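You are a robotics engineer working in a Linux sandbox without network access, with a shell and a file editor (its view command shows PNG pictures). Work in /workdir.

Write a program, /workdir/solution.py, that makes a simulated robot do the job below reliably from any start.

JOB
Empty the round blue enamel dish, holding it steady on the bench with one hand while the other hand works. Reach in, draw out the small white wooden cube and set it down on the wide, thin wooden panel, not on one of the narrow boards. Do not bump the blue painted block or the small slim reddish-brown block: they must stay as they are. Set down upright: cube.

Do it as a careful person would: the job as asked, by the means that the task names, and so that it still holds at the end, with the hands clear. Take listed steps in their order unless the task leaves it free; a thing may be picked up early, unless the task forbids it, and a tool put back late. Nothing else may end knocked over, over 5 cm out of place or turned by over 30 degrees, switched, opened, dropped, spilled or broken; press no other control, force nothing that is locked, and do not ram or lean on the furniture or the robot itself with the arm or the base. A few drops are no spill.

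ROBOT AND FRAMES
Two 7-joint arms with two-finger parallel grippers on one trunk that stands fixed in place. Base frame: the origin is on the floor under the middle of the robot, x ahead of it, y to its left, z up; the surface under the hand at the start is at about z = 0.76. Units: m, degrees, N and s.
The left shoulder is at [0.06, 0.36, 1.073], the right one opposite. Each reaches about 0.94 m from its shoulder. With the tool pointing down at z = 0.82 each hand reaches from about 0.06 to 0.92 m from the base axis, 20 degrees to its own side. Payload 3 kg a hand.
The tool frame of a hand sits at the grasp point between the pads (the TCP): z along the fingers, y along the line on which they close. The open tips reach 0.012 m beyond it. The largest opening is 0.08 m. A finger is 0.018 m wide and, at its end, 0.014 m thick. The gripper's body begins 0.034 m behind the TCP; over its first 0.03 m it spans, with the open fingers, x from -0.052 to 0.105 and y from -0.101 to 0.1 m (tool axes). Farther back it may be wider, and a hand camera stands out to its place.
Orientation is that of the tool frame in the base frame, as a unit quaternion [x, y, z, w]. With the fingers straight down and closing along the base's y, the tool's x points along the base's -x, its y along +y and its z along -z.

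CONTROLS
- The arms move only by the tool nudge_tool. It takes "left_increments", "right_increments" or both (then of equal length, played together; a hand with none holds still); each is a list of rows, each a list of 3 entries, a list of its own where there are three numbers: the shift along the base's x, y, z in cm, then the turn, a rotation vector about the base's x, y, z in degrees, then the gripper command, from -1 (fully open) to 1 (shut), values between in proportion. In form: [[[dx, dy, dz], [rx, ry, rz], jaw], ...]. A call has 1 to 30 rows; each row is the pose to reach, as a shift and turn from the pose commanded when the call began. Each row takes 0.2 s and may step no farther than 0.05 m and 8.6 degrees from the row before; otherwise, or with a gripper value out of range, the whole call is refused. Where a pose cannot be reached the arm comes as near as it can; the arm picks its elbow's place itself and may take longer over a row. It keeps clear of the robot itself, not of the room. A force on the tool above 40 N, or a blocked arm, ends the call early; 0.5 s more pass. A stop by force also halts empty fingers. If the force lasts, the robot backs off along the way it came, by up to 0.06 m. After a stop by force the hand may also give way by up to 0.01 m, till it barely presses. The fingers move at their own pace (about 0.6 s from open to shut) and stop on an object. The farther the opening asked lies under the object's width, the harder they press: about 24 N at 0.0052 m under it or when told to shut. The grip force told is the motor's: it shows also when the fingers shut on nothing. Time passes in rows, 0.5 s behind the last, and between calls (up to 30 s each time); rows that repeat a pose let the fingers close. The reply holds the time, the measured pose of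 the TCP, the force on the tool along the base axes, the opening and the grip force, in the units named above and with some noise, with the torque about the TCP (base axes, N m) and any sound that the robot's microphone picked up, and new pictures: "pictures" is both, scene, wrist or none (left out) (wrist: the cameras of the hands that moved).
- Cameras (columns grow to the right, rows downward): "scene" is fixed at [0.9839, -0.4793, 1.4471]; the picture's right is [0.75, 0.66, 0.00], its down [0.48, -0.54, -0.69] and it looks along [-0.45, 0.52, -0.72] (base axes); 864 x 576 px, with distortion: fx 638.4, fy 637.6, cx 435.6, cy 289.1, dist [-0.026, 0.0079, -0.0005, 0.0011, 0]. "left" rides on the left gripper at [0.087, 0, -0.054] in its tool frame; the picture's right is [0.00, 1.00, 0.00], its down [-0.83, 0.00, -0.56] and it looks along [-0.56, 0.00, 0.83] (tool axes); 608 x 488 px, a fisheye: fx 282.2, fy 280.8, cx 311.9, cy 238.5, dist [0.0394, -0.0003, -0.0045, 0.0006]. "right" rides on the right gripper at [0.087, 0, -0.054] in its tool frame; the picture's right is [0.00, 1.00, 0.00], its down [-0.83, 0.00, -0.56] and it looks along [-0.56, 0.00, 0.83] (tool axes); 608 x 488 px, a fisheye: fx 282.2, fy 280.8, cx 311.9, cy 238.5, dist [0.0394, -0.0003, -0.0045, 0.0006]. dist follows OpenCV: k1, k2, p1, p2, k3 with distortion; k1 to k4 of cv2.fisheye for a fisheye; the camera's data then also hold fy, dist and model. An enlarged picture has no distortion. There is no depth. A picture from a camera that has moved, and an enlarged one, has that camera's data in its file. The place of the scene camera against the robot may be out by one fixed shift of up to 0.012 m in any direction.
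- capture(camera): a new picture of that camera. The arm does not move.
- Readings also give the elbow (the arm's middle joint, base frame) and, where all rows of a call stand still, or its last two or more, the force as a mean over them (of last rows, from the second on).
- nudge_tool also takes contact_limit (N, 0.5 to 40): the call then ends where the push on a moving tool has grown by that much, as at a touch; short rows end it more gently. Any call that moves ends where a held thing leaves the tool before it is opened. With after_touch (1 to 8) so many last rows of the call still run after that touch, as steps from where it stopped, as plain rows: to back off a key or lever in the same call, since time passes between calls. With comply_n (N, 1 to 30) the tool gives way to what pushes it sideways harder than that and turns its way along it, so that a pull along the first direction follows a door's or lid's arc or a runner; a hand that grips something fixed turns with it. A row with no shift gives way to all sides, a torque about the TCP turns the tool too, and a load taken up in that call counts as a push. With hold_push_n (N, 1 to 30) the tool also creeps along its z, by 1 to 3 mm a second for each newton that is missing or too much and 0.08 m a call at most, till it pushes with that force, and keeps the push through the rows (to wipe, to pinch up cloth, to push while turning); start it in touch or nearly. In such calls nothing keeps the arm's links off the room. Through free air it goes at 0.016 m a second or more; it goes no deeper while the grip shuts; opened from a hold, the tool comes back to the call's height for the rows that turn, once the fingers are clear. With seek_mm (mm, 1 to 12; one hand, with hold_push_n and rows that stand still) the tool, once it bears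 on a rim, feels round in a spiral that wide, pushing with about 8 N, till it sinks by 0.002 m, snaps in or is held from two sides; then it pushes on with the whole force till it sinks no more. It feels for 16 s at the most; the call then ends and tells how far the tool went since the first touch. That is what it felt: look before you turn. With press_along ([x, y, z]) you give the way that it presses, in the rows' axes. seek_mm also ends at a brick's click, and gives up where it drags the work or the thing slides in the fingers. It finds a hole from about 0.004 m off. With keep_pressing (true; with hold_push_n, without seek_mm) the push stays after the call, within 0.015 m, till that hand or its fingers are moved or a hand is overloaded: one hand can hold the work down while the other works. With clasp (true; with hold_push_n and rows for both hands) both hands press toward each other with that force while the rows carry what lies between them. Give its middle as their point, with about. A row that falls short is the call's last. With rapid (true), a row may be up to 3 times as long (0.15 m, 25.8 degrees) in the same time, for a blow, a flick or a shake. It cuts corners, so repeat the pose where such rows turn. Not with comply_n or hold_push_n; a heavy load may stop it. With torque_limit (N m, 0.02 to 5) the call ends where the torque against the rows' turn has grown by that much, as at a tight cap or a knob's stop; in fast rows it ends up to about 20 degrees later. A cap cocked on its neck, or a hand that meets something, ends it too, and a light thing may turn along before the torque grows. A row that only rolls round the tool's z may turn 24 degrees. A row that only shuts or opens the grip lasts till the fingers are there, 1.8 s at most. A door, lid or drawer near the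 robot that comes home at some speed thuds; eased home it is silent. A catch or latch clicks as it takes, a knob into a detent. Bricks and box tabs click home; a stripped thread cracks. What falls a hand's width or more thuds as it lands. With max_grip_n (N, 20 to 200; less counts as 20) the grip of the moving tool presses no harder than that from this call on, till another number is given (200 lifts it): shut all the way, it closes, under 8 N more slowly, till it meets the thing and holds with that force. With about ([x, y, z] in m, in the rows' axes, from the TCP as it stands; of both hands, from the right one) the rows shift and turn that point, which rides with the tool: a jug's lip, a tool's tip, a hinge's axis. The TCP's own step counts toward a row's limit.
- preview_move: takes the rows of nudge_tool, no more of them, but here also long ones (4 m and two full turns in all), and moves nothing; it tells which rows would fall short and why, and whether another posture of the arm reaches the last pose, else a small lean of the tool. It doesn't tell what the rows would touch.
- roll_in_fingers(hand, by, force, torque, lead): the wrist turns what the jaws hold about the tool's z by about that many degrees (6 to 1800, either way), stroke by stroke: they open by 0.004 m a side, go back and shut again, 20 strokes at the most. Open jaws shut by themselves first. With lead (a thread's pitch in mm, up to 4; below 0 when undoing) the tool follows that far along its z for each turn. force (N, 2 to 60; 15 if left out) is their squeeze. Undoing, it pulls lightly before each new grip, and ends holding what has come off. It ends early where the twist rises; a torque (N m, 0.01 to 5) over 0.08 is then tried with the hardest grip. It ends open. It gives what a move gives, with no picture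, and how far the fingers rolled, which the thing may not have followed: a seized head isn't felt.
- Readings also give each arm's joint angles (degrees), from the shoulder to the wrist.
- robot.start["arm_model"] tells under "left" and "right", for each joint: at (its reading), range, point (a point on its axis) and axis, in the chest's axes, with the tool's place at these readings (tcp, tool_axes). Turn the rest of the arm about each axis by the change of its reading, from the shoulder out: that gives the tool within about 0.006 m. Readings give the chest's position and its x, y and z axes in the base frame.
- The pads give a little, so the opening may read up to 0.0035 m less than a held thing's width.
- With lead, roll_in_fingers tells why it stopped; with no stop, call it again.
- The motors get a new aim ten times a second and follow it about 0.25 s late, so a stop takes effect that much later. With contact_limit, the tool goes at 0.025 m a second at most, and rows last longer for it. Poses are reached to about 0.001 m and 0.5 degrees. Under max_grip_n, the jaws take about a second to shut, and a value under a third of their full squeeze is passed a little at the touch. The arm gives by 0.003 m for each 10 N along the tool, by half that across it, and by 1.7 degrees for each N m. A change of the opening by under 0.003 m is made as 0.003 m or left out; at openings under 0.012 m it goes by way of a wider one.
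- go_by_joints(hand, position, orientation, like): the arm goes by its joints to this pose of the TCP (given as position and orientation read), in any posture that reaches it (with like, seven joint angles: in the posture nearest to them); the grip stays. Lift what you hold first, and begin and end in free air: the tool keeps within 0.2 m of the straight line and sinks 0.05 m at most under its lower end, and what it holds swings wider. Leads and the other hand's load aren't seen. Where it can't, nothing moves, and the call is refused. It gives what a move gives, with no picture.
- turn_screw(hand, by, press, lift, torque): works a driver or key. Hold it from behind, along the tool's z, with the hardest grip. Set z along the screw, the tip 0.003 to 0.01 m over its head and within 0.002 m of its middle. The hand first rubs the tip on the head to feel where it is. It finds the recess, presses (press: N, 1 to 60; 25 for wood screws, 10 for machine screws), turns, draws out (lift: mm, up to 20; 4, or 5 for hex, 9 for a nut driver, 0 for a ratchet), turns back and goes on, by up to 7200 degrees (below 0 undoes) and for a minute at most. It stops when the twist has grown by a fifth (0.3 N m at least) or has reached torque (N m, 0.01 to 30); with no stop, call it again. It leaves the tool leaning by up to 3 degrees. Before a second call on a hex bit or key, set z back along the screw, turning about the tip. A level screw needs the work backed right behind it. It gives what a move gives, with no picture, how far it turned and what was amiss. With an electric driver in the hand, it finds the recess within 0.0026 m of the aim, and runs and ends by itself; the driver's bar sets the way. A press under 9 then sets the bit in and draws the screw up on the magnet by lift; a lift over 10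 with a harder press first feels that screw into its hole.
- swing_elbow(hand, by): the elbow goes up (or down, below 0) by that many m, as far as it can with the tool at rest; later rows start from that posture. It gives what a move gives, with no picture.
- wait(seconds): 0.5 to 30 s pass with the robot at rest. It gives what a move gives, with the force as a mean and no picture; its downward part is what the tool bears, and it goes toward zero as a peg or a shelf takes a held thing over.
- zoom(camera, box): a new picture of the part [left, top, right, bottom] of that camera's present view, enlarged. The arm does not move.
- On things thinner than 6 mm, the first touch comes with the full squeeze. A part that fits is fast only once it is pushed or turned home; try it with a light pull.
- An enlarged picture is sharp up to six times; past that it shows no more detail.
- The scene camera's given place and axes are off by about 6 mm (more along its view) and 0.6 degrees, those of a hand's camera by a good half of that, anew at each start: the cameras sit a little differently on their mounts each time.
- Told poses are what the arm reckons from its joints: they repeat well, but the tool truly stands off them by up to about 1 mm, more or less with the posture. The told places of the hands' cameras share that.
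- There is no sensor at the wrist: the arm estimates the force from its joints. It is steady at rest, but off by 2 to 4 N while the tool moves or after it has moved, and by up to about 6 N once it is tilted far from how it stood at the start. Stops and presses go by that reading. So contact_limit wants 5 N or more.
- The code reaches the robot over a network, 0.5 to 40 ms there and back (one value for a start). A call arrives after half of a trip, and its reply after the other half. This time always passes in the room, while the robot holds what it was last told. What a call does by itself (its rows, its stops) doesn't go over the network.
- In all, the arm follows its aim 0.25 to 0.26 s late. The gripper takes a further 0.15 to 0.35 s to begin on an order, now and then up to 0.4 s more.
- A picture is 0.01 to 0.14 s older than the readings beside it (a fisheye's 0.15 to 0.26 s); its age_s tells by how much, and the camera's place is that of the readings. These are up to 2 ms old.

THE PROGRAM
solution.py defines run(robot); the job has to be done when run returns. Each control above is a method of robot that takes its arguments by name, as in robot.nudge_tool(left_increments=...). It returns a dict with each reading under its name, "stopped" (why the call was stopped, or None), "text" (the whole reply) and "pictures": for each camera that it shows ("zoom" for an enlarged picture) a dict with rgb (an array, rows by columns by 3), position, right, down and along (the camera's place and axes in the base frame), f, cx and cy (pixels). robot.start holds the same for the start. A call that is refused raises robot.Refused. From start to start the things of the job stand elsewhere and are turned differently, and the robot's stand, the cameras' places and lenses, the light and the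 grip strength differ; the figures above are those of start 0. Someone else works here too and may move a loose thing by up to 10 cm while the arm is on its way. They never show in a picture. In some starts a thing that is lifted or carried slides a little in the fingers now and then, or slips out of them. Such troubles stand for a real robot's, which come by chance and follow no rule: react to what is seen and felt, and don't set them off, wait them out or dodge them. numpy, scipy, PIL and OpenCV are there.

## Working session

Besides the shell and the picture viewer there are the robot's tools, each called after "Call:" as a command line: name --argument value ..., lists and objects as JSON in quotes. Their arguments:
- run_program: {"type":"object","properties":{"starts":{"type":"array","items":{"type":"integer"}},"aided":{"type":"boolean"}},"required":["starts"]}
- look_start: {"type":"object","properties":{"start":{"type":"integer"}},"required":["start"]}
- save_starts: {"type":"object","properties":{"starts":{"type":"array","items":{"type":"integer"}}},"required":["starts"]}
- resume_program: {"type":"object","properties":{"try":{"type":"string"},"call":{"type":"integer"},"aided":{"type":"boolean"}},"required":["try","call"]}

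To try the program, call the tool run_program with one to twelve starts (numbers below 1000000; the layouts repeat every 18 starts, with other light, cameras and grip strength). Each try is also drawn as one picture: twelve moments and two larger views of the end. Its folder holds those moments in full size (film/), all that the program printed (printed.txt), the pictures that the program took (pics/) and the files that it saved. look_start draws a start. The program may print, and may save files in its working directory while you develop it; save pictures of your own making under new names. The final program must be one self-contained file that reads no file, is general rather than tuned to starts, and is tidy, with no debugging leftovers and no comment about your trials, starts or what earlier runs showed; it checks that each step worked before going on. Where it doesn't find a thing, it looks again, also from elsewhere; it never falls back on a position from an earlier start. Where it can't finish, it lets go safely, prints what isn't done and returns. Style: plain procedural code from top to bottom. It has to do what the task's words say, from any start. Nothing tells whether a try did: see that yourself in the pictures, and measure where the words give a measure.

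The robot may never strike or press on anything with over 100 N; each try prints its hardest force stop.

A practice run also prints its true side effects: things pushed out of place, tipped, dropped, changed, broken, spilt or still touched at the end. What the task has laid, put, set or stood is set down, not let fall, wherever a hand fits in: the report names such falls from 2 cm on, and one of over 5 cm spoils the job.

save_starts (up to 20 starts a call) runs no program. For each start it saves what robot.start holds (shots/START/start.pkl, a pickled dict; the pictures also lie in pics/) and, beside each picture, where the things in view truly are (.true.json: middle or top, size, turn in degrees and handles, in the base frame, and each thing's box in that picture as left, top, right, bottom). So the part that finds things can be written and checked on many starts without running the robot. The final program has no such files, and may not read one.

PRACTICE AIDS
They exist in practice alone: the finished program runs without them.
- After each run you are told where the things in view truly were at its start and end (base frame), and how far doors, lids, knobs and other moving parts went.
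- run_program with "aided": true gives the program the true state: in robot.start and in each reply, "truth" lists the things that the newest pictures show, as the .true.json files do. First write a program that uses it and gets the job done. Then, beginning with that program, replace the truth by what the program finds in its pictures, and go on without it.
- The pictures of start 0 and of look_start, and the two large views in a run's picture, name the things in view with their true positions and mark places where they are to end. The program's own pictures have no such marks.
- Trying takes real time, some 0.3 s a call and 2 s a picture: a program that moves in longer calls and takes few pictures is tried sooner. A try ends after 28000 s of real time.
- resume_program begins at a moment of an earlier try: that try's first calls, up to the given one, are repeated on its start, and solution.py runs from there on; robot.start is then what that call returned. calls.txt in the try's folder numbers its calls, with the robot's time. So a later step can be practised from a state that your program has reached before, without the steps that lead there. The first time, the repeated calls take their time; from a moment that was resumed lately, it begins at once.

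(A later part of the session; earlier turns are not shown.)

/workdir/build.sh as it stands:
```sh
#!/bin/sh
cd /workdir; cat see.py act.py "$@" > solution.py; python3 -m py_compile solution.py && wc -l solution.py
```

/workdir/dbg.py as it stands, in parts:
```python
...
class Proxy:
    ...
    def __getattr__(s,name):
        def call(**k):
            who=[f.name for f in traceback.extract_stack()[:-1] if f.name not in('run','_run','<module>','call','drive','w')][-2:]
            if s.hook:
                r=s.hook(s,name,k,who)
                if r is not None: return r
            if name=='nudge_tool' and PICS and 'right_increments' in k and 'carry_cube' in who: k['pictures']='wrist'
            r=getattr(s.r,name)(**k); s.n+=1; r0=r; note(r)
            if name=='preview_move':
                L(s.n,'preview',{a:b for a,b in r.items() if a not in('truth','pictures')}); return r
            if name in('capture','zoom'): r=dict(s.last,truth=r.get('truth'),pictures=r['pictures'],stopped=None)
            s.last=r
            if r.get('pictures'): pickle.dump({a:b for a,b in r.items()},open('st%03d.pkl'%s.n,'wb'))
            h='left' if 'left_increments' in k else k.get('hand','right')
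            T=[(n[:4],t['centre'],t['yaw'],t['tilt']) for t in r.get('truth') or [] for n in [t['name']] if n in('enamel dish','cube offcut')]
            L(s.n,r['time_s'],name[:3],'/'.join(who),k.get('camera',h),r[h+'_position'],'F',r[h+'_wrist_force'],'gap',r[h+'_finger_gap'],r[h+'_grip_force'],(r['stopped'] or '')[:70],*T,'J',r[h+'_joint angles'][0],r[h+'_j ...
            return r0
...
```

Call:
run_program --starts '[300,301,302,303,304,305,306,307,308,309,310,311]'

```text
start 300: the program ran to its end; ended at 59 s after 49 calls; force stops 0; side effects: none; picture: runs/021_start300/film.png
truly, at the start (base frame, m): enamel dish middle [0.453, 0.02, 0.778], turned -90.0 degrees; cube offcut middle [0.454, 0.019, 0.784], turned -90.0 degrees; spare panel top top [0.688, 0.02, 0.778], turned -90.0 degrees; painted offcut middle [0.683, 0.159, 0.793], turned -90.0 degrees; slim offcut middle [0.69, -0.122, 0.788], turned -90.0 degrees; yellow tape lock middle [0.63, -0.245, 0.799], slid to 0.0 (shut 0.0, open 0.01); yellow tape measure middle [0.623, -0.285, 0.795], turned 80.0 degrees; yellow tape hook middle [0.625, -0.273, 0.769], slid to -0.0 (shut 0.0, open 0.554); sanding block middle [0.633, 0.35, 0.775], turned -5.0 degrees; spare panel middle [0.688, 0.02, 0.769], turned -89.0 degrees; red pencil middle [0.763, -0.33, 0.764], turned -10.0 degrees; front nail middle [0.783, 0.365, 0.818], slid to 0.0 (shut 0.0, open 0.029); small try square middle [0.793, -0.47, 0.765], turned 0.0 degrees
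truly, at the end (base frame, m): enamel dish middle [0.451, 0.02, 0.778], turned -91.0 degrees; cube offcut middle [0.644, 0.005, 0.798], turned -93.0 degrees; spare panel top top [0.688, 0.02, 0.778], turned -90.0 degrees; painted offcut middle [0.683, 0.159, 0.793], turned -90.0 degrees; slim offcut middle [0.69, -0.122, 0.788], turned -90.0 degrees; yellow tape lock middle [0.63, -0.245, 0.799], slid to 0.0 (shut 0.0, open 0.01); yellow tape measure middle [0.623, -0.285, 0.795], turned 80.0 degrees; yellow tape hook middle [0.625, -0.273, 0.769], slid to -0.0 (shut 0.0, open 0.554); sanding block middle [0.633, 0.35, 0.775], turned -5.0 degrees; front nail middle [0.783, 0.365, 0.818], slid to 0.0 (shut 0.0, open 0.029); spare panel middle [0.688, 0.02, 0.769], turned -89.0 degrees; red pencil middle [0.763, -0.33, 0.764], turned -10.0 degrees; small try square middle [0.793, -0.47, 0.765], turned 0.0 degrees; middle nail middle [0.843, 0.365, 0.818], slid to 0.0 (shut 0.0, open 0.029); nailed block middle [0.843, 0.365, 0.782], turned 0.0 degrees
truly, parts that move: yellow tape lock slides from 0 (shut) to 10 (open) mm: 0 at the start, 0 to 0 on the way, 0 at the end; yellow tape hook slides from 0 (shut) to 554 (open) mm: -0 at the start, -0 to -0 on the way, -0 at the end; front nail slides from 0 (shut) to 29 (open) mm: 0 at the start, 0 to 0 on the way, 0 at the end; middle nail slides from 0 (shut) to 29 (open) mm: 0 at the start, 0 to 0 on the way, 0 at the end; sundries drawer slides from 0 (shut) to 320 (open) mm: 0 at the start, 0 to 0 on the way, 0 at the end; tool drawer slides from 0 (shut) to 320 (open) mm: 0 at the start, 0 to 0 on the way, 0 at the end
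The dish is empty and the cube stands upright on the panel.

start 301: the program ran to its end; ended at 60 s after 49 calls; force stops 0; side effects: none; picture: runs/021_start301/film.png
truly, at the start (base frame, m): enamel dish middle [0.6, -0.023, 0.778], turned -90.0 degrees; cube offcut middle [0.601, -0.024, 0.784], turned -90.0 degrees; spare panel top top [0.835, -0.023, 0.778], turned -90.0 degrees; painted offcut middle [0.83, 0.116, 0.793], turned -90.0 degrees; slim offcut middle [0.837, -0.165, 0.788], turned -90.0 degrees; yellow tape lock middle [0.777, -0.288, 0.799], slid to 0.0 (shut 0.0, open 0.01); yellow tape measure middle [0.77, -0.328, 0.795], turned 80.0 degrees; yellow tape hook middle [0.772, -0.316, 0.769], slid to -0.0 (shut 0.0, open 0.554); sanding block middle [0.78, 0.307, 0.775], turned -5.0 degrees; small try square middle [0.893, -0.47, 0.765], turned 0.0 degrees; sundries drawer middle [0.643, 0.04, 0.632], slid to 0.0 (shut 0.0, open 0.32); spare panel middle [0.835, -0.023, 0.769], turned -89.0 degrees
truly, at the end (base frame, m): enamel dish middle [0.598, -0.023, 0.778], turned -91.0 degrees; cube offcut middle [0.79, -0.036, 0.798], turned -94.0 degrees; spare panel top top [0.835, -0.023, 0.778], turned -90.0 degrees; painted offcut middle [0.83, 0.116, 0.793], turned -90.0 degrees; slim offcut middle [0.837, -0.165, 0.788], turned -90.0 degrees; yellow tape lock middle [0.777, -0.288, 0.799], slid to 0.0 (shut 0.0, open 0.01); yellow tape measure middle [0.77, -0.328, 0.795], turned 80.0 degrees; yellow tape hook middle [0.772, -0.316, 0.769], slid to -0.0 (shut 0.0, open 0.554); sanding block middle [0.78, 0.307, 0.775], turned -5.0 degrees; small try square middle [0.893, -0.47, 0.765], turned 0.0 degrees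; front nail middle [0.93, 0.322, 0.818], slid to 0.0 (shut 0.0, open 0.029); spare panel middle [0.835, -0.023, 0.769], turned -89.0 degrees; red pencil middle [0.91, -0.373, 0.764], turned -10.0 degrees; middle nail middle [0.99, 0.322, 0.818], slid to 0.0 (shut 0.0, open 0.029); nailed block middle [0.99, 0.322, 0.782], turned 0.0 degrees
truly, parts that move: yellow tape lock slides from 0 (shut) to 10 (open) mm: 0 at the start, 0 to 0 on the way, 0 at the end; yellow tape hook slides from 0 (shut) to 554 (open) mm: -0 at the start, -0 to -0 on the way, -0 at the end; sundries drawer slides from 0 (shut) to 320 (open) mm: 0 at the start, 0 to 0 on the way, 0 at the end; front nail slides from 0 (shut) to 29 (open) mm: 0 at the start, 0 to 0 on the way, 0 at the end; middle nail slides from 0 (shut) to 29 (open) mm: 0 at the start, 0 to 0 on the way, 0 at the end
The dish is empty and the cube stands upright on the panel.

start 302: the program ran to its end; ended at 59 s after 49 calls; force stops 0; side effects: none; picture: runs/021_start302/film.png
truly, at the start (base frame, m): enamel dish middle [0.436, 0.02, 0.778], turned -90.0 degrees; cube offcut middle [0.437, 0.019, 0.784], turned -90.0 degrees; spare panel top top [0.671, 0.02, 0.778], turned -90.0 degrees; painted offcut middle [0.666, 0.159, 0.793], turned -90.0 degrees; slim offcut middle [0.673, -0.122, 0.788], turned -90.0 degrees; yellow tape lock middle [0.613, -0.245, 0.799], slid to 0.0 (shut 0.0, open 0.01); yellow tape measure middle [0.606, -0.285, 0.795], turned 80.0 degrees; sanding block middle [0.616, 0.35, 0.775], turned -5.0 degrees; yellow tape hook middle [0.608, -0.273, 0.769], slid to -0.0 (shut 0.0, open 0.554); front nail middle [0.766, 0.365, 0.818], slid to 0.0 (shut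 0.0, open 0.029); middle nail middle [0.826, 0.365, 0.818], slid to 0.0 (shut 0.0, open 0.029); spare panel middle [0.671, 0.02, 0.769], turned -89.0 degrees; nailed block middle [0.826, 0.365, 0.782], turned 0.0 degrees; red pencil middle [0.746, -0.33, 0.764], turned -10.0 degrees; back nail middle [0.886, 0.365, 0.818], slid to 0.0 (shut 0.0, open 0.029); small try square middle [0.793, -0.47, 0.765], turned 0.0 degrees
truly, at the end (base frame, m): enamel dish middle [0.435, 0.018, 0.778], turned -92.0 degrees; cube offcut middle [0.627, 0.008, 0.798], turned -92.0 degrees; spare panel top top [0.671, 0.02, 0.778], turned -90.0 degrees; painted offcut middle [0.666, 0.159, 0.793], turned -90.0 degrees; slim offcut middle [0.673, -0.122, 0.788], turned -90.0 degrees; yellow tape lock middle [0.613, -0.245, 0.799], slid to 0.0 (shut 0.0, open 0.01); yellow tape measure middle [0.606, -0.285, 0.795], turned 80.0 degrees; yellow tape hook middle [0.608, -0.273, 0.769], slid to -0.0 (shut 0.0, open 0.554); sanding block middle [0.616, 0.35, 0.775], turned -5.0 degrees; front nail middle [0.766, 0.365, 0.818], slid to 0.0 (shut 0.0, open 0.029); spare panel middle [0.671, 0.02, 0.769], turned -89.0 degrees; red pencil middle [0.746, -0.33, 0.764], turned -10.0 degrees; middle nail middle [0.826, 0.365, 0.818], slid to 0.0 (shut 0.0, open 0.029); small try square middle [0.793, -0.47, 0.765], turned 0.0 degrees; sundries drawer middle [0.543, 0.04, 0.632], slid to 0.0 (shut 0.0, open 0.32); nailed block middle [0.826, 0.365, 0.782], turned 0.0 degrees
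truly, parts that move: yellow tape lock slides from 0 (shut) to 10 (open) mm: 0 at the start, 0 to 0 on the way, 0 at the end; yellow tape hook slides from 0 (shut) to 554 (open) mm: -0 at the start, -0 to -0 on the way, -0 at the end; front nail slides from 0 (shut) to 29 (open) mm: 0 at the start, 0 to 0 on the way, 0 at the end; middle nail slides from 0 (shut) to 29 (open) mm: 0 at the start, 0 to 0 on the way, 0 at the end; back nail slides from 0 (shut) to 29 (open) mm: 0 at the start, 0 to 0 on the way, 0 at the end; sundries drawer slides from 0 (shut) to 320 (open) mm: 0 at the start, 0 to 0 on the way, 0 at the end; tool drawer slides from 0 (shut) to 320 (open) mm: 0 at the start, 0 to 0 on the way, 0 at the end
The dish is empty and the cube stands upright on the panel.

start 303: the program ran to its end; ended at 60 s after 49 calls; force stops 0; side effects: none; picture: runs/021_start303/film.png
truly, at the start (base frame, m): enamel dish middle [0.453, 0.07, 0.778], turned -90.0 degrees; cube offcut middle [0.454, 0.069, 0.784], turned -90.0 degrees; spare panel top top [0.688, 0.07, 0.778], turned -90.0 degrees; painted offcut middle [0.683, 0.209, 0.793], turned -90.0 degrees; slim offcut middle [0.69, -0.072, 0.788], turned -90.0 degrees; sanding block middle [0.633, 0.4, 0.775], turned -5.0 degrees; yellow tape lock middle [0.63, -0.195, 0.799], slid to 0.0 (shut 0.0, open 0.01); yellow tape measure middle [0.623, -0.235, 0.795], turned 80.0 degrees; yellow tape hook middle [0.625, -0.223, 0.769], slid to -0.0 (shut 0.0, open 0.554); front nail middle [0.783, 0.415, 0.818], slid to 0.0 (shut 0.0, open 0.029); red pencil middle [0.763, -0.28, 0.764], turned -10.0 degrees; middle nail middle [0.843, 0.415, 0.818], slid to 0.0 (shut 0.0,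 open 0.029); small try square middle [0.843, -0.42, 0.765], turned 0.0 degrees; felt waxing block middle [0.888, -0.23, 0.774], turned -80.0 degrees; nailed block middle [0.843, 0.415, 0.782], turned 0.0 degrees; spare panel middle [0.688, 0.07, 0.769], turned -89.0 degrees
truly, at the end (base frame, m): enamel dish middle [0.452, 0.069, 0.778], turned -92.0 degrees; cube offcut middle [0.646, 0.055, 0.798], turned -94.0 degrees; spare panel top top [0.688, 0.07, 0.778], turned -90.0 degrees; painted offcut middle [0.683, 0.209, 0.793], turned -90.0 degrees; slim offcut middle [0.69, -0.072, 0.788], turned -90.0 degrees; yellow tape lock middle [0.63, -0.195, 0.799], slid to 0.0 (shut 0.0, open 0.01); yellow tape measure middle [0.623, -0.235, 0.795], turned 80.0 degrees; yellow tape hook middle [0.625, -0.223, 0.769], slid to -0.0 (shut 0.0, open 0.554); sanding block middle [0.633, 0.4, 0.775], turned -5.0 degrees; front nail middle [0.783, 0.415, 0.818], slid to 0.0 (shut 0.0, open 0.029); spare panel middle [0.688, 0.07, 0.769], turned -89.0 degrees; red pencil middle [0.763, -0.28, 0.764], turned -10.0 degrees; middle nail middle [0.843, 0.415, 0.818], slid to 0.0 (shut 0.0, open 0.029); nailed block middle [0.843, 0.415, 0.782], turned 0.0 degrees; sundries drawer middle [0.593, 0.09, 0.632], slid to 0.0 (shut 0.0, open 0.32)
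truly, parts that move: yellow tape lock slides from 0 (shut) to 10 (open) mm: 0 at the start, 0 to 0 on the way, 0 at the end; yellow tape hook slides from 0 (shut) to 554 (open) mm: -0 at the start, -0 to -0 on the way, -0 at the end; front nail slides from 0 (shut) to 29 (open) mm: 0 at the start, 0 to 0 on the way, 0 at the end; middle nail slides from 0 (shut) to 29 (open) mm: 0 at the start, 0 to 0 on the way, 0 at the end; sundries drawer slides from 0 (shut) to 320 (open) mm: 0 at the start, 0 to 0 on the way, 0 at the end
The dish is empty and the cube stands upright on the panel.

start 304: the program ran to its end; ended at 59 s after 49 calls; force stops 0; side effects: none; picture: runs/021_start304/film.png
truly, at the start (base frame, m): enamel dish middle [0.473, 0.02, 0.778], turned -90.0 degrees; cube offcut middle [0.474, 0.019, 0.784], turned -90.0 degrees; spare panel top top [0.708, 0.02, 0.778], turned -90.0 degrees; painted offcut middle [0.703, 0.159, 0.793], turned -90.0 degrees; slim offcut middle [0.71, -0.122, 0.788], turned -90.0 degrees; yellow tape lock middle [0.65, -0.245, 0.799], slid to 0.0 (shut 0.0, open 0.01); yellow tape measure middle [0.643, -0.285, 0.795], turned 80.0 degrees; yellow tape hook middle [0.645, -0.273, 0.769], slid to -0.0 (shut 0.0, open 0.554); spare panel middle [0.708, 0.02, 0.769], turned -89.0 degrees; sanding block middle [0.653, 0.35, 0.775], turned -5.0 degrees; red pencil middle [0.783, -0.33, 0.764], turned -10.0 degrees; front nail middle [0.803, 0.365, 0.818], slid to 0.0 (shut 0.0, open 0.029); small try square middle [0.843, -0.47, 0.765], turned 0.0 degrees; felt waxing block middle [0.908, -0.28, 0.774], turned -80.0 degrees; sundries drawer middle [0.593, 0.04, 0.632], slid to 0.0 (shut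 0.0, open 0.32); planed board middle [0.888, 0.02, 0.775], turned -91.0 degrees
truly, at the end (base frame, m): enamel dish middle [0.471, 0.02, 0.778], turned -92.0 degrees; cube offcut middle [0.664, 0.009, 0.798], turned -94.0 degrees; spare panel top top [0.708, 0.02, 0.778], turned -90.0 degrees; painted offcut middle [0.703, 0.159, 0.793], turned -90.0 degrees; slim offcut middle [0.71, -0.122, 0.788], turned -90.0 degrees; yellow tape lock middle [0.65, -0.245, 0.799], slid to 0.0 (shut 0.0, open 0.01); yellow tape measure middle [0.643, -0.285, 0.795], turned 80.0 degrees; yellow tape hook middle [0.645, -0.273, 0.769], slid to -0.0 (shut 0.0, open 0.554); sanding block middle [0.653, 0.35, 0.775], turned -5.0 degrees; front nail middle [0.803, 0.365, 0.818], slid to 0.0 (shut 0.0, open 0.029); spare panel middle [0.708, 0.02, 0.769], turned -89.0 degrees; red pencil middle [0.783, -0.33, 0.764], turned -10.0 degrees; middle nail middle [0.863, 0.365, 0.818], slid to 0.0 (shut 0.0, open 0.029); small try square middle [0.843, -0.47, 0.765], turned 0.0 degrees; sundries drawer middle [0.593, 0.04, 0.632], slid to 0.0 (shut 0.0, open 0.32); nailed block middle [0.863, 0.365, 0.782], turned 0.0 degrees
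truly, parts that move: yellow tape lock slides from 0 (shut) to 10 (open) mm: 0 at the start, 0 to 0 on the way, 0 at the end; yellow tape hook slides from 0 (shut) to 554 (open) mm: -0 at the start, -0 to -0 on the way, -0 at the end; front nail slides from 0 (shut) to 29 (open) mm: 0 at the start, 0 to 0 on the way, 0 at the end; sundries drawer slides from 0 (shut) to 320 (open) mm: 0 at the start, 0 to 0 on the way, 0 at the end; middle nail slides from 0 (shut) to 29 (open) mm: 0 at the start, 0 to 0 on the way, 0 at the end
The dish is empty and the cube stands upright on the panel.

start 305: the program ran to its end; ended at 60 s after 49 calls; force stops 0; side effects: none; picture: runs/021_start305/film.png
truly, at the start (base frame, m): enamel dish middle [0.466, 0.02, 0.778], turned -90.0 degrees; cube offcut middle [0.467, 0.019, 0.784], turned -90.0 degrees; spare panel top top [0.701, 0.02, 0.778], turned -90.0 degrees; painted offcut middle [0.696, 0.159, 0.793], turned -90.0 degrees; slim offcut middle [0.703, -0.122, 0.788], turned -90.0 degrees; yellow tape lock middle [0.643, -0.245, 0.799], slid to 0.0 (shut 0.0, open 0.01); yellow tape measure middle [0.636, -0.285, 0.795], turned 80.0 degrees; yellow tape hook middle [0.638, -0.273, 0.769], slid to -0.0 (shut 0.0, open 0.554); sanding block middle [0.646, 0.35, 0.775], turned -5.0 degrees; front nail middle [0.796, 0.365, 0.818], slid to 0.0 (shut 0.0, open 0.029); middle nail middle [0.856, 0.365, 0.818], slid to 0.0 (shut 0.0, open 0.029); spare panel middle [0.701, 0.02, 0.769], turned -89.0 degrees; nailed block middle [0.856, 0.365, 0.782], turned 0.0 degrees; red pencil middle [0.776, -0.33, 0.764], turned -10.0 degrees; small try square middle [0.793, -0.47, 0.765], turned 0.0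 degrees; hammer middle [0.776, 0.5, 0.776], turned 3.0 degrees
truly, at the end (base frame, m): enamel dish middle [0.47, 0.024, 0.778], turned -84.0 degrees; cube offcut middle [0.657, 0.007, 0.798], turned -93.0 degrees; spare panel top top [0.701, 0.02, 0.778], turned -90.0 degrees; painted offcut middle [0.696, 0.159, 0.793], turned -90.0 degrees; slim offcut middle [0.703, -0.122, 0.788], turned -90.0 degrees; yellow tape lock middle [0.643, -0.245, 0.799], slid to 0.0 (shut 0.0, open 0.01); yellow tape measure middle [0.636, -0.285, 0.795], turned 80.0 degrees; yellow tape hook middle [0.638, -0.273, 0.769], slid to -0.0 (shut 0.0, open 0.554); sanding block middle [0.646, 0.35, 0.775], turned -5.0 degrees; front nail middle [0.796, 0.365, 0.818], slid to 0.0 (shut 0.0, open 0.029); spare panel middle [0.701, 0.02, 0.769], turned -89.0 degrees; red pencil middle [0.776, -0.33, 0.764], turned -10.0 degrees; small try square middle [0.793, -0.47, 0.765], turned 0.0 degrees; middle nail middle [0.856, 0.365, 0.818], slid to 0.0 (shut 0.0, open 0.029); sundries drawer middle [0.543, 0.04, 0.632], slid to 0.0 (shut 0.0, open 0.32); nailed block middle [0.856, 0.365, 0.782], turned 0.0 degrees
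truly, parts that move: yellow tape lock slides from 0 (shut) to 10 (open) mm: 0 at the start, 0 to 0 on the way, 0 at the end; yellow tape hook slides from 0 (shut) to 554 (open) mm: -0 at the start, -0 to -0 on the way, -0 at the end; front nail slides from 0 (shut) to 29 (open) mm: 0 at the start, 0 to 0 on the way, 0 at the end; middle nail slides from 0 (shut) to 29 (open) mm: 0 at the start, 0 to 0 on the way, 0 at the end; sundries drawer slides from 0 (shut) to 320 (open) mm: 0 at the start, 0 to 0 on the way, 0 at the end
The dish is empty and the cube stands upright on the panel.

start 306: the program ran to its end; ended at 63 s after 49 calls; force stops 0; side effects: none; picture: runs/021_start306/film.png
truly, at the start (base frame, m): enamel dish middle [0.5, 0.007, 0.778], turned -90.0 degrees; cube offcut middle [0.501, 0.006, 0.784], turned -90.0 degrees; spare panel top top [0.735, 0.007, 0.778], turned -90.0 degrees; painted offcut middle [0.73, 0.146, 0.793], turned -90.0 degrees; slim offcut middle [0.737, -0.135, 0.788], turned -90.0 degrees; yellow tape lock middle [0.677, -0.258, 0.799], slid to 0.0 (shut 0.0, open 0.01); yellow tape measure middle [0.67, -0.298, 0.795], turned 80.0 degrees; sanding block middle [0.68, 0.337, 0.775], turned -5.0 degrees; yellow tape hook middle [0.672, -0.286, 0.769], slid to -0.0 (shut 0.0, open 0.554); spare panel middle [0.735, 0.007, 0.769], turned -89.0 degrees; front nail middle [0.83, 0.352, 0.818], slid to 0.0 (shut 0.0, open 0.029); red pencil middle [0.81, -0.343, 0.764], turned -10.0 degrees; tool drawer middle [0.543, 0.45, 0.632], slid to 0.0 (shut 0.0, open 0.32)
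truly, at the end (base frame, m): enamel dish middle [0.499, 0.007, 0.778], turned -91.0 degrees; cube offcut middle [0.693, -0.006, 0.798], turned -92.0 degrees; spare panel top top [0.735, 0.007, 0.778], turned -90.0 degrees; painted offcut middle [0.73, 0.146, 0.793], turned -90.0 degrees; slim offcut middle [0.737, -0.135, 0.788], turned -90.0 degrees; yellow tape lock middle [0.677, -0.258, 0.799], slid to 0.0 (shut 0.0, open 0.01); yellow tape measure middle [0.67, -0.298, 0.795], turned 80.0 degrees; yellow tape hook middle [0.672, -0.286, 0.769], slid to -0.0 (shut 0.0, open 0.554); sanding block middle [0.68, 0.337, 0.775], turned -5.0 degrees; front nail middle [0.83, 0.352, 0.818], slid to 0.0 (shut 0.0, open 0.029); spare panel middle [0.735, 0.007, 0.769], turned -89.0 degrees; red pencil middle [0.81, -0.343, 0.764], turned -10.0 degrees; sundries drawer middle [0.543, -0.01, 0.632], slid to 0.0 (shut 0.0, open 0.32); tool drawer middle [0.543, 0.45, 0.632], slid to 0.0 (shut 0.0, open 0.32); small try square middle [0.793, -0.52, 0.765], turned 0.0 degrees; middle nail middle [0.89, 0.352, 0.818], slid to 0.0 (shut 0.0, open 0.029)
truly, parts that move: yellow tape lock slides from 0 (shut) to 10 (open) mm: 0 at the start, 0 to 0 on the way, 0 at the end; yellow tape hook slides from 0 (shut) to 554 (open) mm: -0 at the start, -0 to -0 on the way, -0 at the end; front nail slides from 0 (shut) to 29 (open) mm: 0 at the start, 0 to 0 on the way, 0 at the end; tool drawer slides from 0 (shut) to 320 (open) mm: 0 at the start, 0 to 0 on the way, 0 at the end; sundries drawer slides from 0 (shut) to 320 (open) mm: 0 at the start, 0 to 0 on the way, 0 at the end; middle nail slides from 0 (shut) to 29 (open) mm: 0 at the start, 0 to 0 on the way, 0 at the end
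The dish is empty and the cube stands upright on the panel.

start 307: the program ran to its end; ended at 77 s after 64 calls; force stops 0; side effects: none; picture: runs/021_start307/film.png
truly, at the start (base frame, m): enamel dish middle [0.52, -0.03, 0.778], turned -90.0 degrees; cube offcut middle [0.521, -0.031, 0.784], turned -90.0 degrees; spare panel top top [0.755, -0.03, 0.778], turned -90.0 degrees; painted offcut middle [0.75, 0.109, 0.793], turned -90.0 degrees; slim offcut middle [0.757, -0.172, 0.788], turned -90.0 degrees; yellow tape lock middle [0.697, -0.295, 0.799], slid to 0.0 (shut 0.0, open 0.01); yellow tape measure middle [0.69, -0.335, 0.795], turned 80.0 degrees; yellow tape hook middle [0.692, -0.323, 0.769], slid to -0.0 (shut 0.0, open 0.554); sanding block middle [0.7, 0.3, 0.775], turned -5.0 degrees; spare panel middle [0.755, -0.03, 0.769], turned -89.0 degrees; red pencil middle [0.83, -0.38, 0.764], turned -10.0 degrees; front nail middle [0.85, 0.315, 0.818], slid to 0.0 (shut 0.0, open 0.029); sundries drawer middle [0.593, -0.01, 0.632], slid to 0.0 (shut 0.0, open 0.32); small try square middle [0.843, -0.52, 0.765], turned 0.0 degrees
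truly, at the end (base frame, m): enamel dish middle [0.519, -0.031, 0.778], turned -92.0 degrees; cube offcut middle [0.709, -0.046, 0.798], turned -94.0 degrees; spare panel top top [0.755, -0.03, 0.778], turned -90.0 degrees; painted offcut middle [0.75, 0.109, 0.793], turned -90.0 degrees; slim offcut middle [0.757, -0.172, 0.788], turned -90.0 degrees; yellow tape lock middle [0.697, -0.295, 0.799], slid to 0.0 (shut 0.0, open 0.01); yellow tape measure middle [0.69, -0.335, 0.795], turned 80.0 degrees; yellow tape hook middle [0.692, -0.323, 0.769], slid to -0.0 (shut 0.0, open 0.554); sanding block middle [0.7, 0.3, 0.775], turned -5.0 degrees; front nail middle [0.85, 0.315, 0.818], slid to 0.0 (shut 0.0, open 0.029); spare panel middle [0.755, -0.03, 0.769], turned -89.0 degrees; red pencil middle [0.83, -0.38, 0.764], turned -10.0 degrees; small try square middle [0.843, -0.52, 0.765], turned 0.0 degrees; middle nail middle [0.91, 0.315, 0.818], slid to 0.0 (shut 0.0, open 0.029); nailed block middle [0.91, 0.315, 0.782], turned 0.0 degrees
truly, parts that move: yellow tape lock slides from 0 (shut) to 10 (open) mm: 0 at the start, 0 to 0 on the way, 0 at the end; yellow tape hook slides from 0 (shut) to 554 (open) mm: -0 at the start, -0 to -0 on the way, -0 at the end; front nail slides from 0 (shut) to 29 (open) mm: 0 at the start, 0 to 0 on the way, 0 at the end; sundries drawer slides from 0 (shut) to 320 (open) mm: 0 at the start, 0 to 0 on the way, 0 at the end; middle nail slides from 0 (shut) to 29 (open) mm: 0 at the start, 0 to 0 on the way, 0 at the end; tool drawer slides from 0 (shut) to 320 (open) mm: 0 at the start, 0 to 0 on the way, 0 at the end
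Trying again: the right hand fell short of its pose (stopped in row 4 (right hand): the held thing left the tool; the commanded pose is now the measured one)
The dish is empty and the cube stands upright on the panel.

start 308: the program ran to its end; ended at 186 s after 158 calls; force stops 0; side effects: none; picture: runs/021_start308/film.png
truly, at the start (base frame, m): enamel dish middle [0.588, -0.03, 0.778], turned -90.0 degrees; cube offcut middle [0.589, -0.031, 0.784], turned -90.0 degrees; spare panel top top [0.823, -0.03, 0.778], turned -90.0 degrees; painted offcut middle [0.818, 0.109, 0.793], turned -90.0 degrees; slim offcut middle [0.825, -0.172, 0.788], turned -90.0 degrees; yellow tape lock middle [0.765, -0.295, 0.799], slid to 0.0 (shut 0.0, open 0.01); yellow tape measure middle [0.758, -0.335, 0.795], turned 80.0 degrees; yellow tape hook middle [0.76, -0.323, 0.769], slid to -0.0 (shut 0.0, open 0.554); sanding block middle [0.768, 0.3, 0.775], turned -5.0 degrees; small try square middle [0.843, -0.52, 0.765], turned 0.0 degrees; tool drawer middle [0.593, 0.45, 0.632], slid to 0.0 (shut 0.0, open 0.32); red pencil middle [0.898, -0.38, 0.764], turned -10.0 degrees; spare panel middle [0.823, -0.03, 0.769], turned -89.0 degrees; front nail middle [0.918, 0.315, 0.818], slid to 0.0 (shut 0.0, open 0.029)
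truly, at the end (base frame, m): enamel dish middle [0.585, -0.031, 0.778], turned -93.0 degrees; cube offcut middle [0.792, -0.046, 0.798], turned -108.0 degrees; spare panel top top [0.825, -0.03, 0.778], turned -90.0 degrees; painted offcut middle [0.819, 0.11, 0.793], turned -90.0 degrees; slim offcut middle [0.827, -0.172, 0.788], turned -90.0 degrees; yellow tape lock middle [0.765, -0.295, 0.799], slid to 0.0 (shut 0.0, open 0.01); yellow tape measure middle [0.758, -0.335, 0.795], turned 80.0 degrees; yellow tape hook middle [0.76, -0.323, 0.769], slid to -0.0 (shut 0.0, open 0.554); sanding block middle [0.768, 0.3, 0.775], turned -5.0 degrees; front nail middle [0.918, 0.315, 0.818], slid to 0.0 (shut 0.0, open 0.029); small try square middle [0.843, -0.52, 0.765], turned 0.0 degrees; spare panel middle [0.825, -0.03, 0.769], turned -89.0 degrees; red pencil middle [0.898, -0.38, 0.764], turned -10.0 degrees; middle nail middle [0.978, 0.315, 0.818], slid to 0.0 (shut 0.0, open 0.029); nailed block middle [0.978, 0.315, 0.782], turned 0.0 degrees
truly, parts that move: yellow tape lock slides from 0 (shut) to 10 (open) mm: 0 at the start, 0 to 0 on the way, 0 at the end; yellow tape hook slides from 0 (shut) to 554 (open) mm: -0 at the start, -0 to -0 on the way, -0 at the end; tool drawer slides from 0 (shut) to 320 (open) mm: 0 at the start, 0 to 0 on the way, 0 at the end; front nail slides from 0 (shut) to 29 (open) mm: 0 at the start, 0 to 0 on the way, 0 at the end; sundries drawer slides from 0 (shut) to 320 (open) mm: 0 at the start, 0 to 0 on the way, 0 at the end; middle nail slides from 0 (shut) to 29 (open) mm: 0 at the start, 0 to 0 on the way, 0 at the end
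Trying again: the right hand fell short of its pose (stopped in row 4 (right hand): the held thing left the tool; the commanded pose is now the measured one)
Trying again: the right hand fell short of its pose (stopped in row 3 (right hand): the held thing left the tool; the commanded pose is now the measured one)
Trying again: the right hand fell short of its pose (stopped in row 5 (right hand): the held thing left the tool; the commanded pose is now the measured one)
Trying again: the right hand fell short of its pose (stopped in row 4 (right hand): the held thing left the tool; the commanded pose is now the measured one)
Trying again: the cube can't be taken as it was seen
The dish is empty and the cube stands upright on the panel.

start 309: the program ran to its end; ended at 60 s after 49 calls; force stops 0; side effects: none; picture: runs/021_start309/film.png
truly, at the start (base frame, m): enamel dish middle [0.555, 0.02, 0.778], turned -90.0 degrees; cube offcut middle [0.556, 0.019, 0.784], turned -90.0 degrees; spare panel top top [0.79, 0.02, 0.778], turned -90.0 degrees; painted offcut middle [0.785, 0.159, 0.793], turned -90.0 degrees; slim offcut middle [0.792, -0.122, 0.788], turned -90.0 degrees; yellow tape measure middle [0.725, -0.285, 0.795], turned 80.0 degrees; yellow tape lock middle [0.732, -0.245, 0.799], slid to 0.0 (shut 0.0, open 0.01); yellow tape hook middle [0.727, -0.273, 0.769], slid to -0.0 (shut 0.0, open 0.554); sanding block middle [0.735, 0.35, 0.775], turned -5.0 degrees; small try square middle [0.893, -0.47, 0.765], turned 0.0 degrees; red pencil middle [0.865, -0.33, 0.764], turned -10.0 degrees; front nail middle [0.885, 0.365, 0.818], slid to 0.0 (shut 0.0, open 0.029); spare panel middle [0.79, 0.02, 0.769], turned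 -89.0 degrees; tool drawer middle [0.643, 0.5, 0.632], slid to 0.0 (shut 0.0, open 0.32); sundries drawer middle [0.643, 0.04, 0.632], slid to 0.0 (shut 0.0, open 0.32)
truly, at the end (base frame, m): enamel dish middle [0.553, 0.02, 0.778], turned -92.0 degrees; cube offcut middle [0.749, 0.009, 0.798], turned -93.0 degrees; spare panel top top [0.79, 0.02, 0.778], turned -90.0 degrees; painted offcut middle [0.785, 0.159, 0.793], turned -90.0 degrees; slim offcut middle [0.792, -0.122, 0.788], turned -90.0 degrees; yellow tape lock middle [0.732, -0.245, 0.799], slid to 0.0 (shut 0.0, open 0.01); yellow tape measure middle [0.725, -0.285, 0.795], turned 80.0 degrees; yellow tape hook middle [0.727, -0.273, 0.769], slid to -0.0 (shut 0.0, open 0.554); sanding block middle [0.735, 0.35, 0.775], turned -5.0 degrees; front nail middle [0.885, 0.365, 0.818], slid to 0.0 (shut 0.0, open 0.029); spare panel middle [0.79, 0.02, 0.769], turned -89.0 degrees; red pencil middle [0.865, -0.33, 0.764], turned -10.0 degrees; small try square middle [0.893, -0.47, 0.765], turned 0.0 degrees; middle nail middle [0.945, 0.365, 0.818], slid to 0.0 (shut 0.0, open 0.029); nailed block middle [0.945, 0.365, 0.782], turned 0.0 degrees
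truly, parts that move: yellow tape lock slides from 0 (shut) to 10 (open) mm: 0 at the start, 0 to 0 on the way, 0 at the end; yellow tape hook slides from 0 (shut) to 554 (open) mm: -0 at the start, -0 to -0 on the way, -0 at the end; front nail slides from 0 (shut) to 29 (open) mm: 0 at the start, 0 to 0 on the way, 0 at the end; tool drawer slides from 0 (shut) to 320 (open) mm: 0 at the start, 0 to 0 on the way, 0 at the end; sundries drawer slides from 0 (shut) to 320 (open) mm: 0 at the start, 0 to 0 on the way, 0 at the end; middle nail slides from 0 (shut) to 29 (open) mm: 0 at the start, 0 to 0 on the way, 0 at the end
The dish is empty and the cube stands upright on the panel.

start 310: the program ran to its end; ended at 60 s after 49 calls; force stops 0; side effects: none; picture: runs/021_start310/film.png
truly, at the start (base frame, m): enamel dish middle [0.595, 0.02, 0.778], turned -90.0 degrees; cube offcut middle [0.596, 0.019, 0.784], turned -90.0 degrees; spare panel top top [0.83, 0.02, 0.778], turned -90.0 degrees; painted offcut middle [0.825, 0.159, 0.793], turned -90.0 degrees; slim offcut middle [0.832, -0.122, 0.788], turned -90.0 degrees; yellow tape lock middle [0.772, -0.245, 0.799], slid to 0.0 (shut 0.0, open 0.01); yellow tape measure middle [0.765, -0.285, 0.795], turned 80.0 degrees; yellow tape hook middle [0.767, -0.273, 0.769], slid to -0.0 (shut 0.0, open 0.554); sanding block middle [0.775, 0.35, 0.775], turned -5.0 degrees; small try square middle [0.843, -0.47, 0.765], turned 0.0 degrees; spare panel middle [0.83, 0.02, 0.769], turned -89.0 degrees; sundries drawer middle [0.593, 0.04, 0.632], slid to 0.0 (shut 0.0, open 0.32); red pencil middle [0.905, -0.33, 0.764], turned -10.0 degrees
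truly, at the end (base frame, m): enamel dish middle [0.593, 0.02, 0.778], turned -92.0 degrees; cube offcut middle [0.785, 0.003, 0.798], turned -93.0 degrees; spare panel top top [0.83, 0.02, 0.778], turned -90.0 degrees; painted offcut middle [0.825, 0.159, 0.793], turned -90.0 degrees; slim offcut middle [0.832, -0.122, 0.788], turned -90.0 degrees; yellow tape lock middle [0.772, -0.245, 0.799], slid to 0.0 (shut 0.0, open 0.01); yellow tape measure middle [0.765, -0.285, 0.795], turned 80.0 degrees; yellow tape hook middle [0.767, -0.273, 0.769], slid to -0.0 (shut 0.0, open 0.554); sanding block middle [0.775, 0.35, 0.775], turned -5.0 degrees; front nail middle [0.925, 0.365, 0.818], slid to 0.0 (shut 0.0, open 0.029); small try square middle [0.843, -0.47, 0.765], turned 0.0 degrees; spare panel middle [0.83, 0.02, 0.769], turned -89.0 degrees; red pencil middle [0.905, -0.33, 0.764], turned -10.0 degrees; middle nail middle [0.985, 0.365, 0.818], slid to 0.0 (shut 0.0, open 0.029); nailed block middle [0.985, 0.365, 0.782], turned 0.0 degrees
truly, parts that move: yellow tape lock slides from 0 (shut) to 10 (open) mm: 0 at the start, 0 to 0 on the way, 0 at the end; yellow tape hook slides from 0 (shut) to 554 (open) mm: -0 at the start, -0 to -0 on the way, -0 at the end; sundries drawer slides from 0 (shut) to 320 (open) mm: 0 at the start, 0 to 0 on the way, 0 at the end; front nail slides from 0 (shut) to 29 (open) mm: 0 at the start, 0 to 0 on the way, 0 at the end; middle nail slides from 0 (shut) to 29 (open) mm: 0 at the start, 0 to 0 on the way, 0 at the end; tool drawer slides from 0 (shut) to 320 (open) mm: 0 at the start, 0 to 0 on the way, 0 at the end
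The dish is empty and the cube stands upright on the panel.

start 311: the program ran to its end; ended at 60 s after 49 calls; force stops 0; side effects: none; picture: runs/021_start311/film.png
truly, at the start (base frame, m): enamel dish middle [0.484, 0.02, 0.778], turned -90.0 degrees; cube offcut middle [0.485, 0.019, 0.784], turned -90.0 degrees; spare panel top top [0.719, 0.02, 0.778], turned -90.0 degrees; painted offcut middle [0.714, 0.159, 0.793], turned -90.0 degrees; slim offcut middle [0.721, -0.122, 0.788], turned -90.0 degrees; yellow tape lock middle [0.661, -0.245, 0.799], slid to 0.0 (shut 0.0, open 0.01); yellow tape measure middle [0.654, -0.285, 0.795], turned 80.0 degrees; sanding block middle [0.664, 0.35, 0.775], turned -5.0 degrees; yellow tape hook middle [0.656, -0.273, 0.769], slid to -0.0 (shut 0.0, open 0.554); front nail middle [0.814, 0.365, 0.818], slid to 0.0 (shut 0.0, open 0.029); middle nail middle [0.874, 0.365, 0.818], slid to 0.0 (shut 0.0, open 0.029); red pencil middle [0.794, -0.33, 0.764], turned -10.0 degrees; nailed block middle [0.874, 0.365, 0.782], turned 0.0 degrees; spare panel middle [0.719, 0.02, 0.769], turned -89.0 degrees; small try square middle [0.843, -0.47, 0.765], turned 0.0 degrees; back nail middle [0.934, 0.365, 0.818], slid to 0.0 (shut 0.0, open 0.029)
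truly, at the end (base frame, m): enamel dish middle [0.482, 0.021, 0.778], turned -91.0 degrees; cube offcut middle [0.677, 0.002, 0.798], turned -93.0 degrees; spare panel top top [0.719, 0.02, 0.778], turned -90.0 degrees; painted offcut middle [0.714, 0.159, 0.793], turned -90.0 degrees; slim offcut middle [0.721, -0.122, 0.788], turned -90.0 degrees; yellow tape lock middle [0.661, -0.245, 0.799], slid to 0.0 (shut 0.0, open 0.01); yellow tape measure middle [0.654, -0.285, 0.795], turned 80.0 degrees; yellow tape hook middle [0.656, -0.273, 0.769], slid to -0.0 (shut 0.0, open 0.554); sanding block middle [0.664, 0.35, 0.775], turned -5.0 degrees; front nail middle [0.814, 0.365, 0.818], slid to 0.0 (shut 0.0, open 0.029); spare panel middle [0.719, 0.02, 0.769], turned -89.0 degrees; red pencil middle [0.794, -0.33, 0.764], turned -10.0 degrees; middle nail middle [0.874, 0.365, 0.818], slid to 0.0 (shut 0.0, open 0.029); small try square middle [0.843, -0.47, 0.765], turned 0.0 degrees; sundries drawer middle [0.593, 0.04, 0.632], slid to 0.0 (shut 0.0, open 0.32); nailed block middle [0.874, 0.365, 0.782], turned 0.0 degrees
truly, parts that move: yellow tape lock slides from 0 (shut) to 10 (open) mm: 0 at the start, 0 to 0 on the way, 0 at the end; yellow tape hook slides from 0 (shut) to 554 (open) mm: -0 at the start, -0 to -0 on the way, -0 at the end; front nail slides from 0 (shut) to 29 (open) mm: 0 at the start, 0 to 0 on the way, 0 at the end; middle nail slides from 0 (shut) to 29 (open) mm: 0 at the start, 0 to 0 on the way, 0 at the end; back nail slides from 0 (shut) to 29 (open) mm: 0 at the start, 0 to 0 on the way, 0 at the end; sundries drawer slides from 0 (shut) to 320 (open) mm: 0 at the start, 0 to 0 on the way, 0 at the end
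The dish is empty and the cube stands upright on the panel.
```

View /workdir/runs/021_start308/film.png

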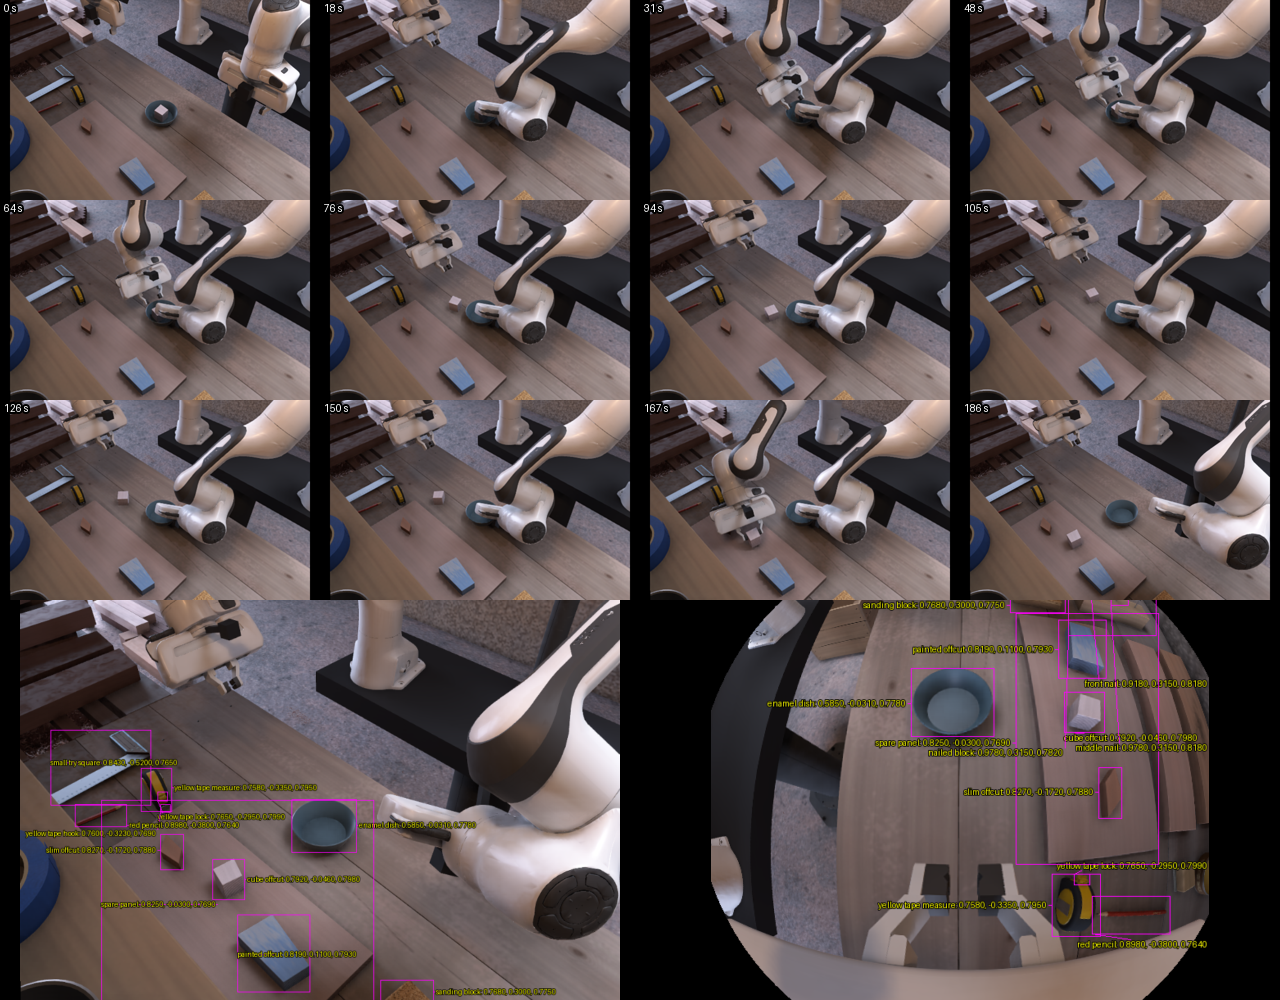

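```bash
cd /workdir && ls runs/021_start308 runs/021_start308/film; ls runs/021_start308/pics | grep -v json | tr '\n' ' '; ./build.sh dbg.py
```

```text
runs/021_start308:
calls.txt
film
film.png
pics
printed.txt
solution.py

runs/021_start308/film:
00_0s.png
01_18s.png
02_31s.png
03_48s.png
04_64s.png
05_76s.png
06_94s.png
07_105s.png
08_126s.png
09_150s.png
10_167s.png
11_186s.png
000_left.png 000_right.png 000_scene.png 001_right.png 005_right.png 007_right.png 009_right.png 010_zoom.png 015_left.png 017_left.png 023_right.png 026_right.png 028_right.png 029_zoom.png 032_right.png 041_right.png 044_right.png 046_right.png 047_zoom.png 050_right.png 059_right.png 062_right.png 064_right.png 065_zoom.png 068_right.png 078_right.png 081_right.png 083_right.png 084_zoom.png 087_right.png 099_right.png 101_right.png 103_right.png 104_zoom.png 108_right.png 111_right.png 114_right.png 116_right.png 117_zoom.png 120_right.png 134_right.png 136_right.png 138_right.png 139_zoom.png 153_right.png 155_right.png 157_right.png 158_zoom.png 161_right.png 174_right.png 177_right.png 179_right.png 180_zoom.png 904 solution.py
```

```bash
cd /workdir && sed -i "s/if n in('enamel dish','cube offcut')\]/if n in('enamel dish','cube offcut','spare panel top')]/" dbg.py && ./build.sh dbg.py
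```

```text
904 solution.py
```

Call:
run_program --starts '[308]' --aided true

```text
start 308: the program crashed; ended at 0 s after 1 calls; force stops 0; side effects: none; picture: runs/022_start308/film.png
truly, at the start (base frame, m): enamel dish middle [0.588, -0.03, 0.778], turned -90.0 degrees; cube offcut middle [0.589, -0.031, 0.784], turned -90.0 degrees; spare panel top top [0.823, -0.03, 0.778], turned -90.0 degrees; painted offcut middle [0.818, 0.109, 0.793], turned -90.0 degrees; slim offcut middle [0.825, -0.172, 0.788], turned -90.0 degrees; yellow tape lock middle [0.765, -0.295, 0.799], slid to 0.0 (shut 0.0, open 0.01); yellow tape measure middle [0.758, -0.335, 0.795], turned 80.0 degrees; yellow tape hook middle [0.76, -0.323, 0.769], slid to -0.0 (shut 0.0, open 0.554); sanding block middle [0.768, 0.3, 0.775], turned -5.0 degrees; small try square middle [0.843, -0.52, 0.765], turned 0.0 degrees; tool drawer middle [0.593, 0.45, 0.632], slid to 0.0 (shut 0.0, open 0.32); red pencil middle [0.898, -0.38, 0.764], turned -10.0 degrees; spare panel middle [0.823, -0.03, 0.769], turned -89.0 degrees; front nail middle [0.918, 0.315, 0.818], slid to 0.0 (shut 0.0, open 0.029)
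truly, at the end (base frame, m): enamel dish middle [0.588, -0.03, 0.778], turned -90.0 degrees; cube offcut middle [0.589, -0.031, 0.784], turned -90.0 degrees; spare panel top top [0.823, -0.03, 0.778], turned -90.0 degrees; painted offcut middle [0.818, 0.109, 0.793], turned -90.0 degrees; slim offcut middle [0.825, -0.172, 0.788], turned -90.0 degrees; yellow tape lock middle [0.765, -0.295, 0.799], slid to 0.0 (shut 0.0, open 0.01); yellow tape measure middle [0.758, -0.335, 0.795], turned 80.0 degrees; yellow tape hook middle [0.76, -0.323, 0.769], slid to -0.0 (shut 0.0, open 0.554); sanding block middle [0.768, 0.3, 0.775], turned -5.0 degrees; small try square middle [0.843, -0.52, 0.765], turned 0.0 degrees; tool drawer middle [0.593, 0.45, 0.632], slid to 0.0 (shut 0.0, open 0.32); red pencil middle [0.898, -0.38, 0.764], turned -10.0 degrees; spare panel middle [0.823, -0.03, 0.769], turned -89.0 degrees; front nail middle [0.918, 0.315, 0.818], slid to 0.0 (shut 0.0, open 0.029)
truly, parts that move: yellow tape lock slides from 0 (shut) to 10 (open) mm: 0 at the start, 0 to 0 on the way, 0 at the end; yellow tape hook slides from 0 (shut) to 554 (open) mm: -0 at the start, -0 to -0 on the way, -0 at the end; tool drawer slides from 0 (shut) to 320 (open) mm: 0 at the start, 0 to 0 on the way, 0 at the end; front nail slides from 0 (shut) to 29 (open) mm: 0 at the start, 0 to 0 on the way, 0 at the end
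Traceback (most recent call last):
  File "solution.py", line 904, in run
    _run(p)
    ~~~~^^^
  File "solution.py", line 835, in run
    if do_job(rig, scene):
       ~~~~~~^^^^^^^^^^^^
  File "solution.py", line 799, in do_job
    scene["dish"] = locate_dish(rig)
                    ~~~~~~~~~~~^^^^^
  File "solution.py", line 608, in locate_dish
    dish = find_dish(look(rig, camera), (0.55, 0.0), (0.3, 0.4))
                     ~~~~^^^^^^^^^^^^^
  File "solution.py", line 577, in look
    rig["state"] = dict(rig["state"], pictures=rig["robot"].capture(camera=camera)["pictures"])
                                               ~~~~~~~~~~~~~~~~~~~~^^^^^^^^^^^^^^^
  File "solution.py", line 872, in call
    T=[(n[:4],t['centre'],t['yaw'],t['tilt']) for t in r.get('truth') or [] for n in [t['name']] if n in('enamel dish','cube offcut','spare panel top')]
              ~^^^^^^^^^^
KeyError: 'centre'
```

```bash
cd /workdir && sed -i "s/T=\[(n\[:4\],t\['centre'\],t\['yaw'\],t\['tilt'\])/T=[(n[:4],t.get('centre') or t.get('top'),t.get('yaw'),t.get('tilt'))/" dbg.py && ./build.sh dbg.py
```

```text
904 solution.py
```

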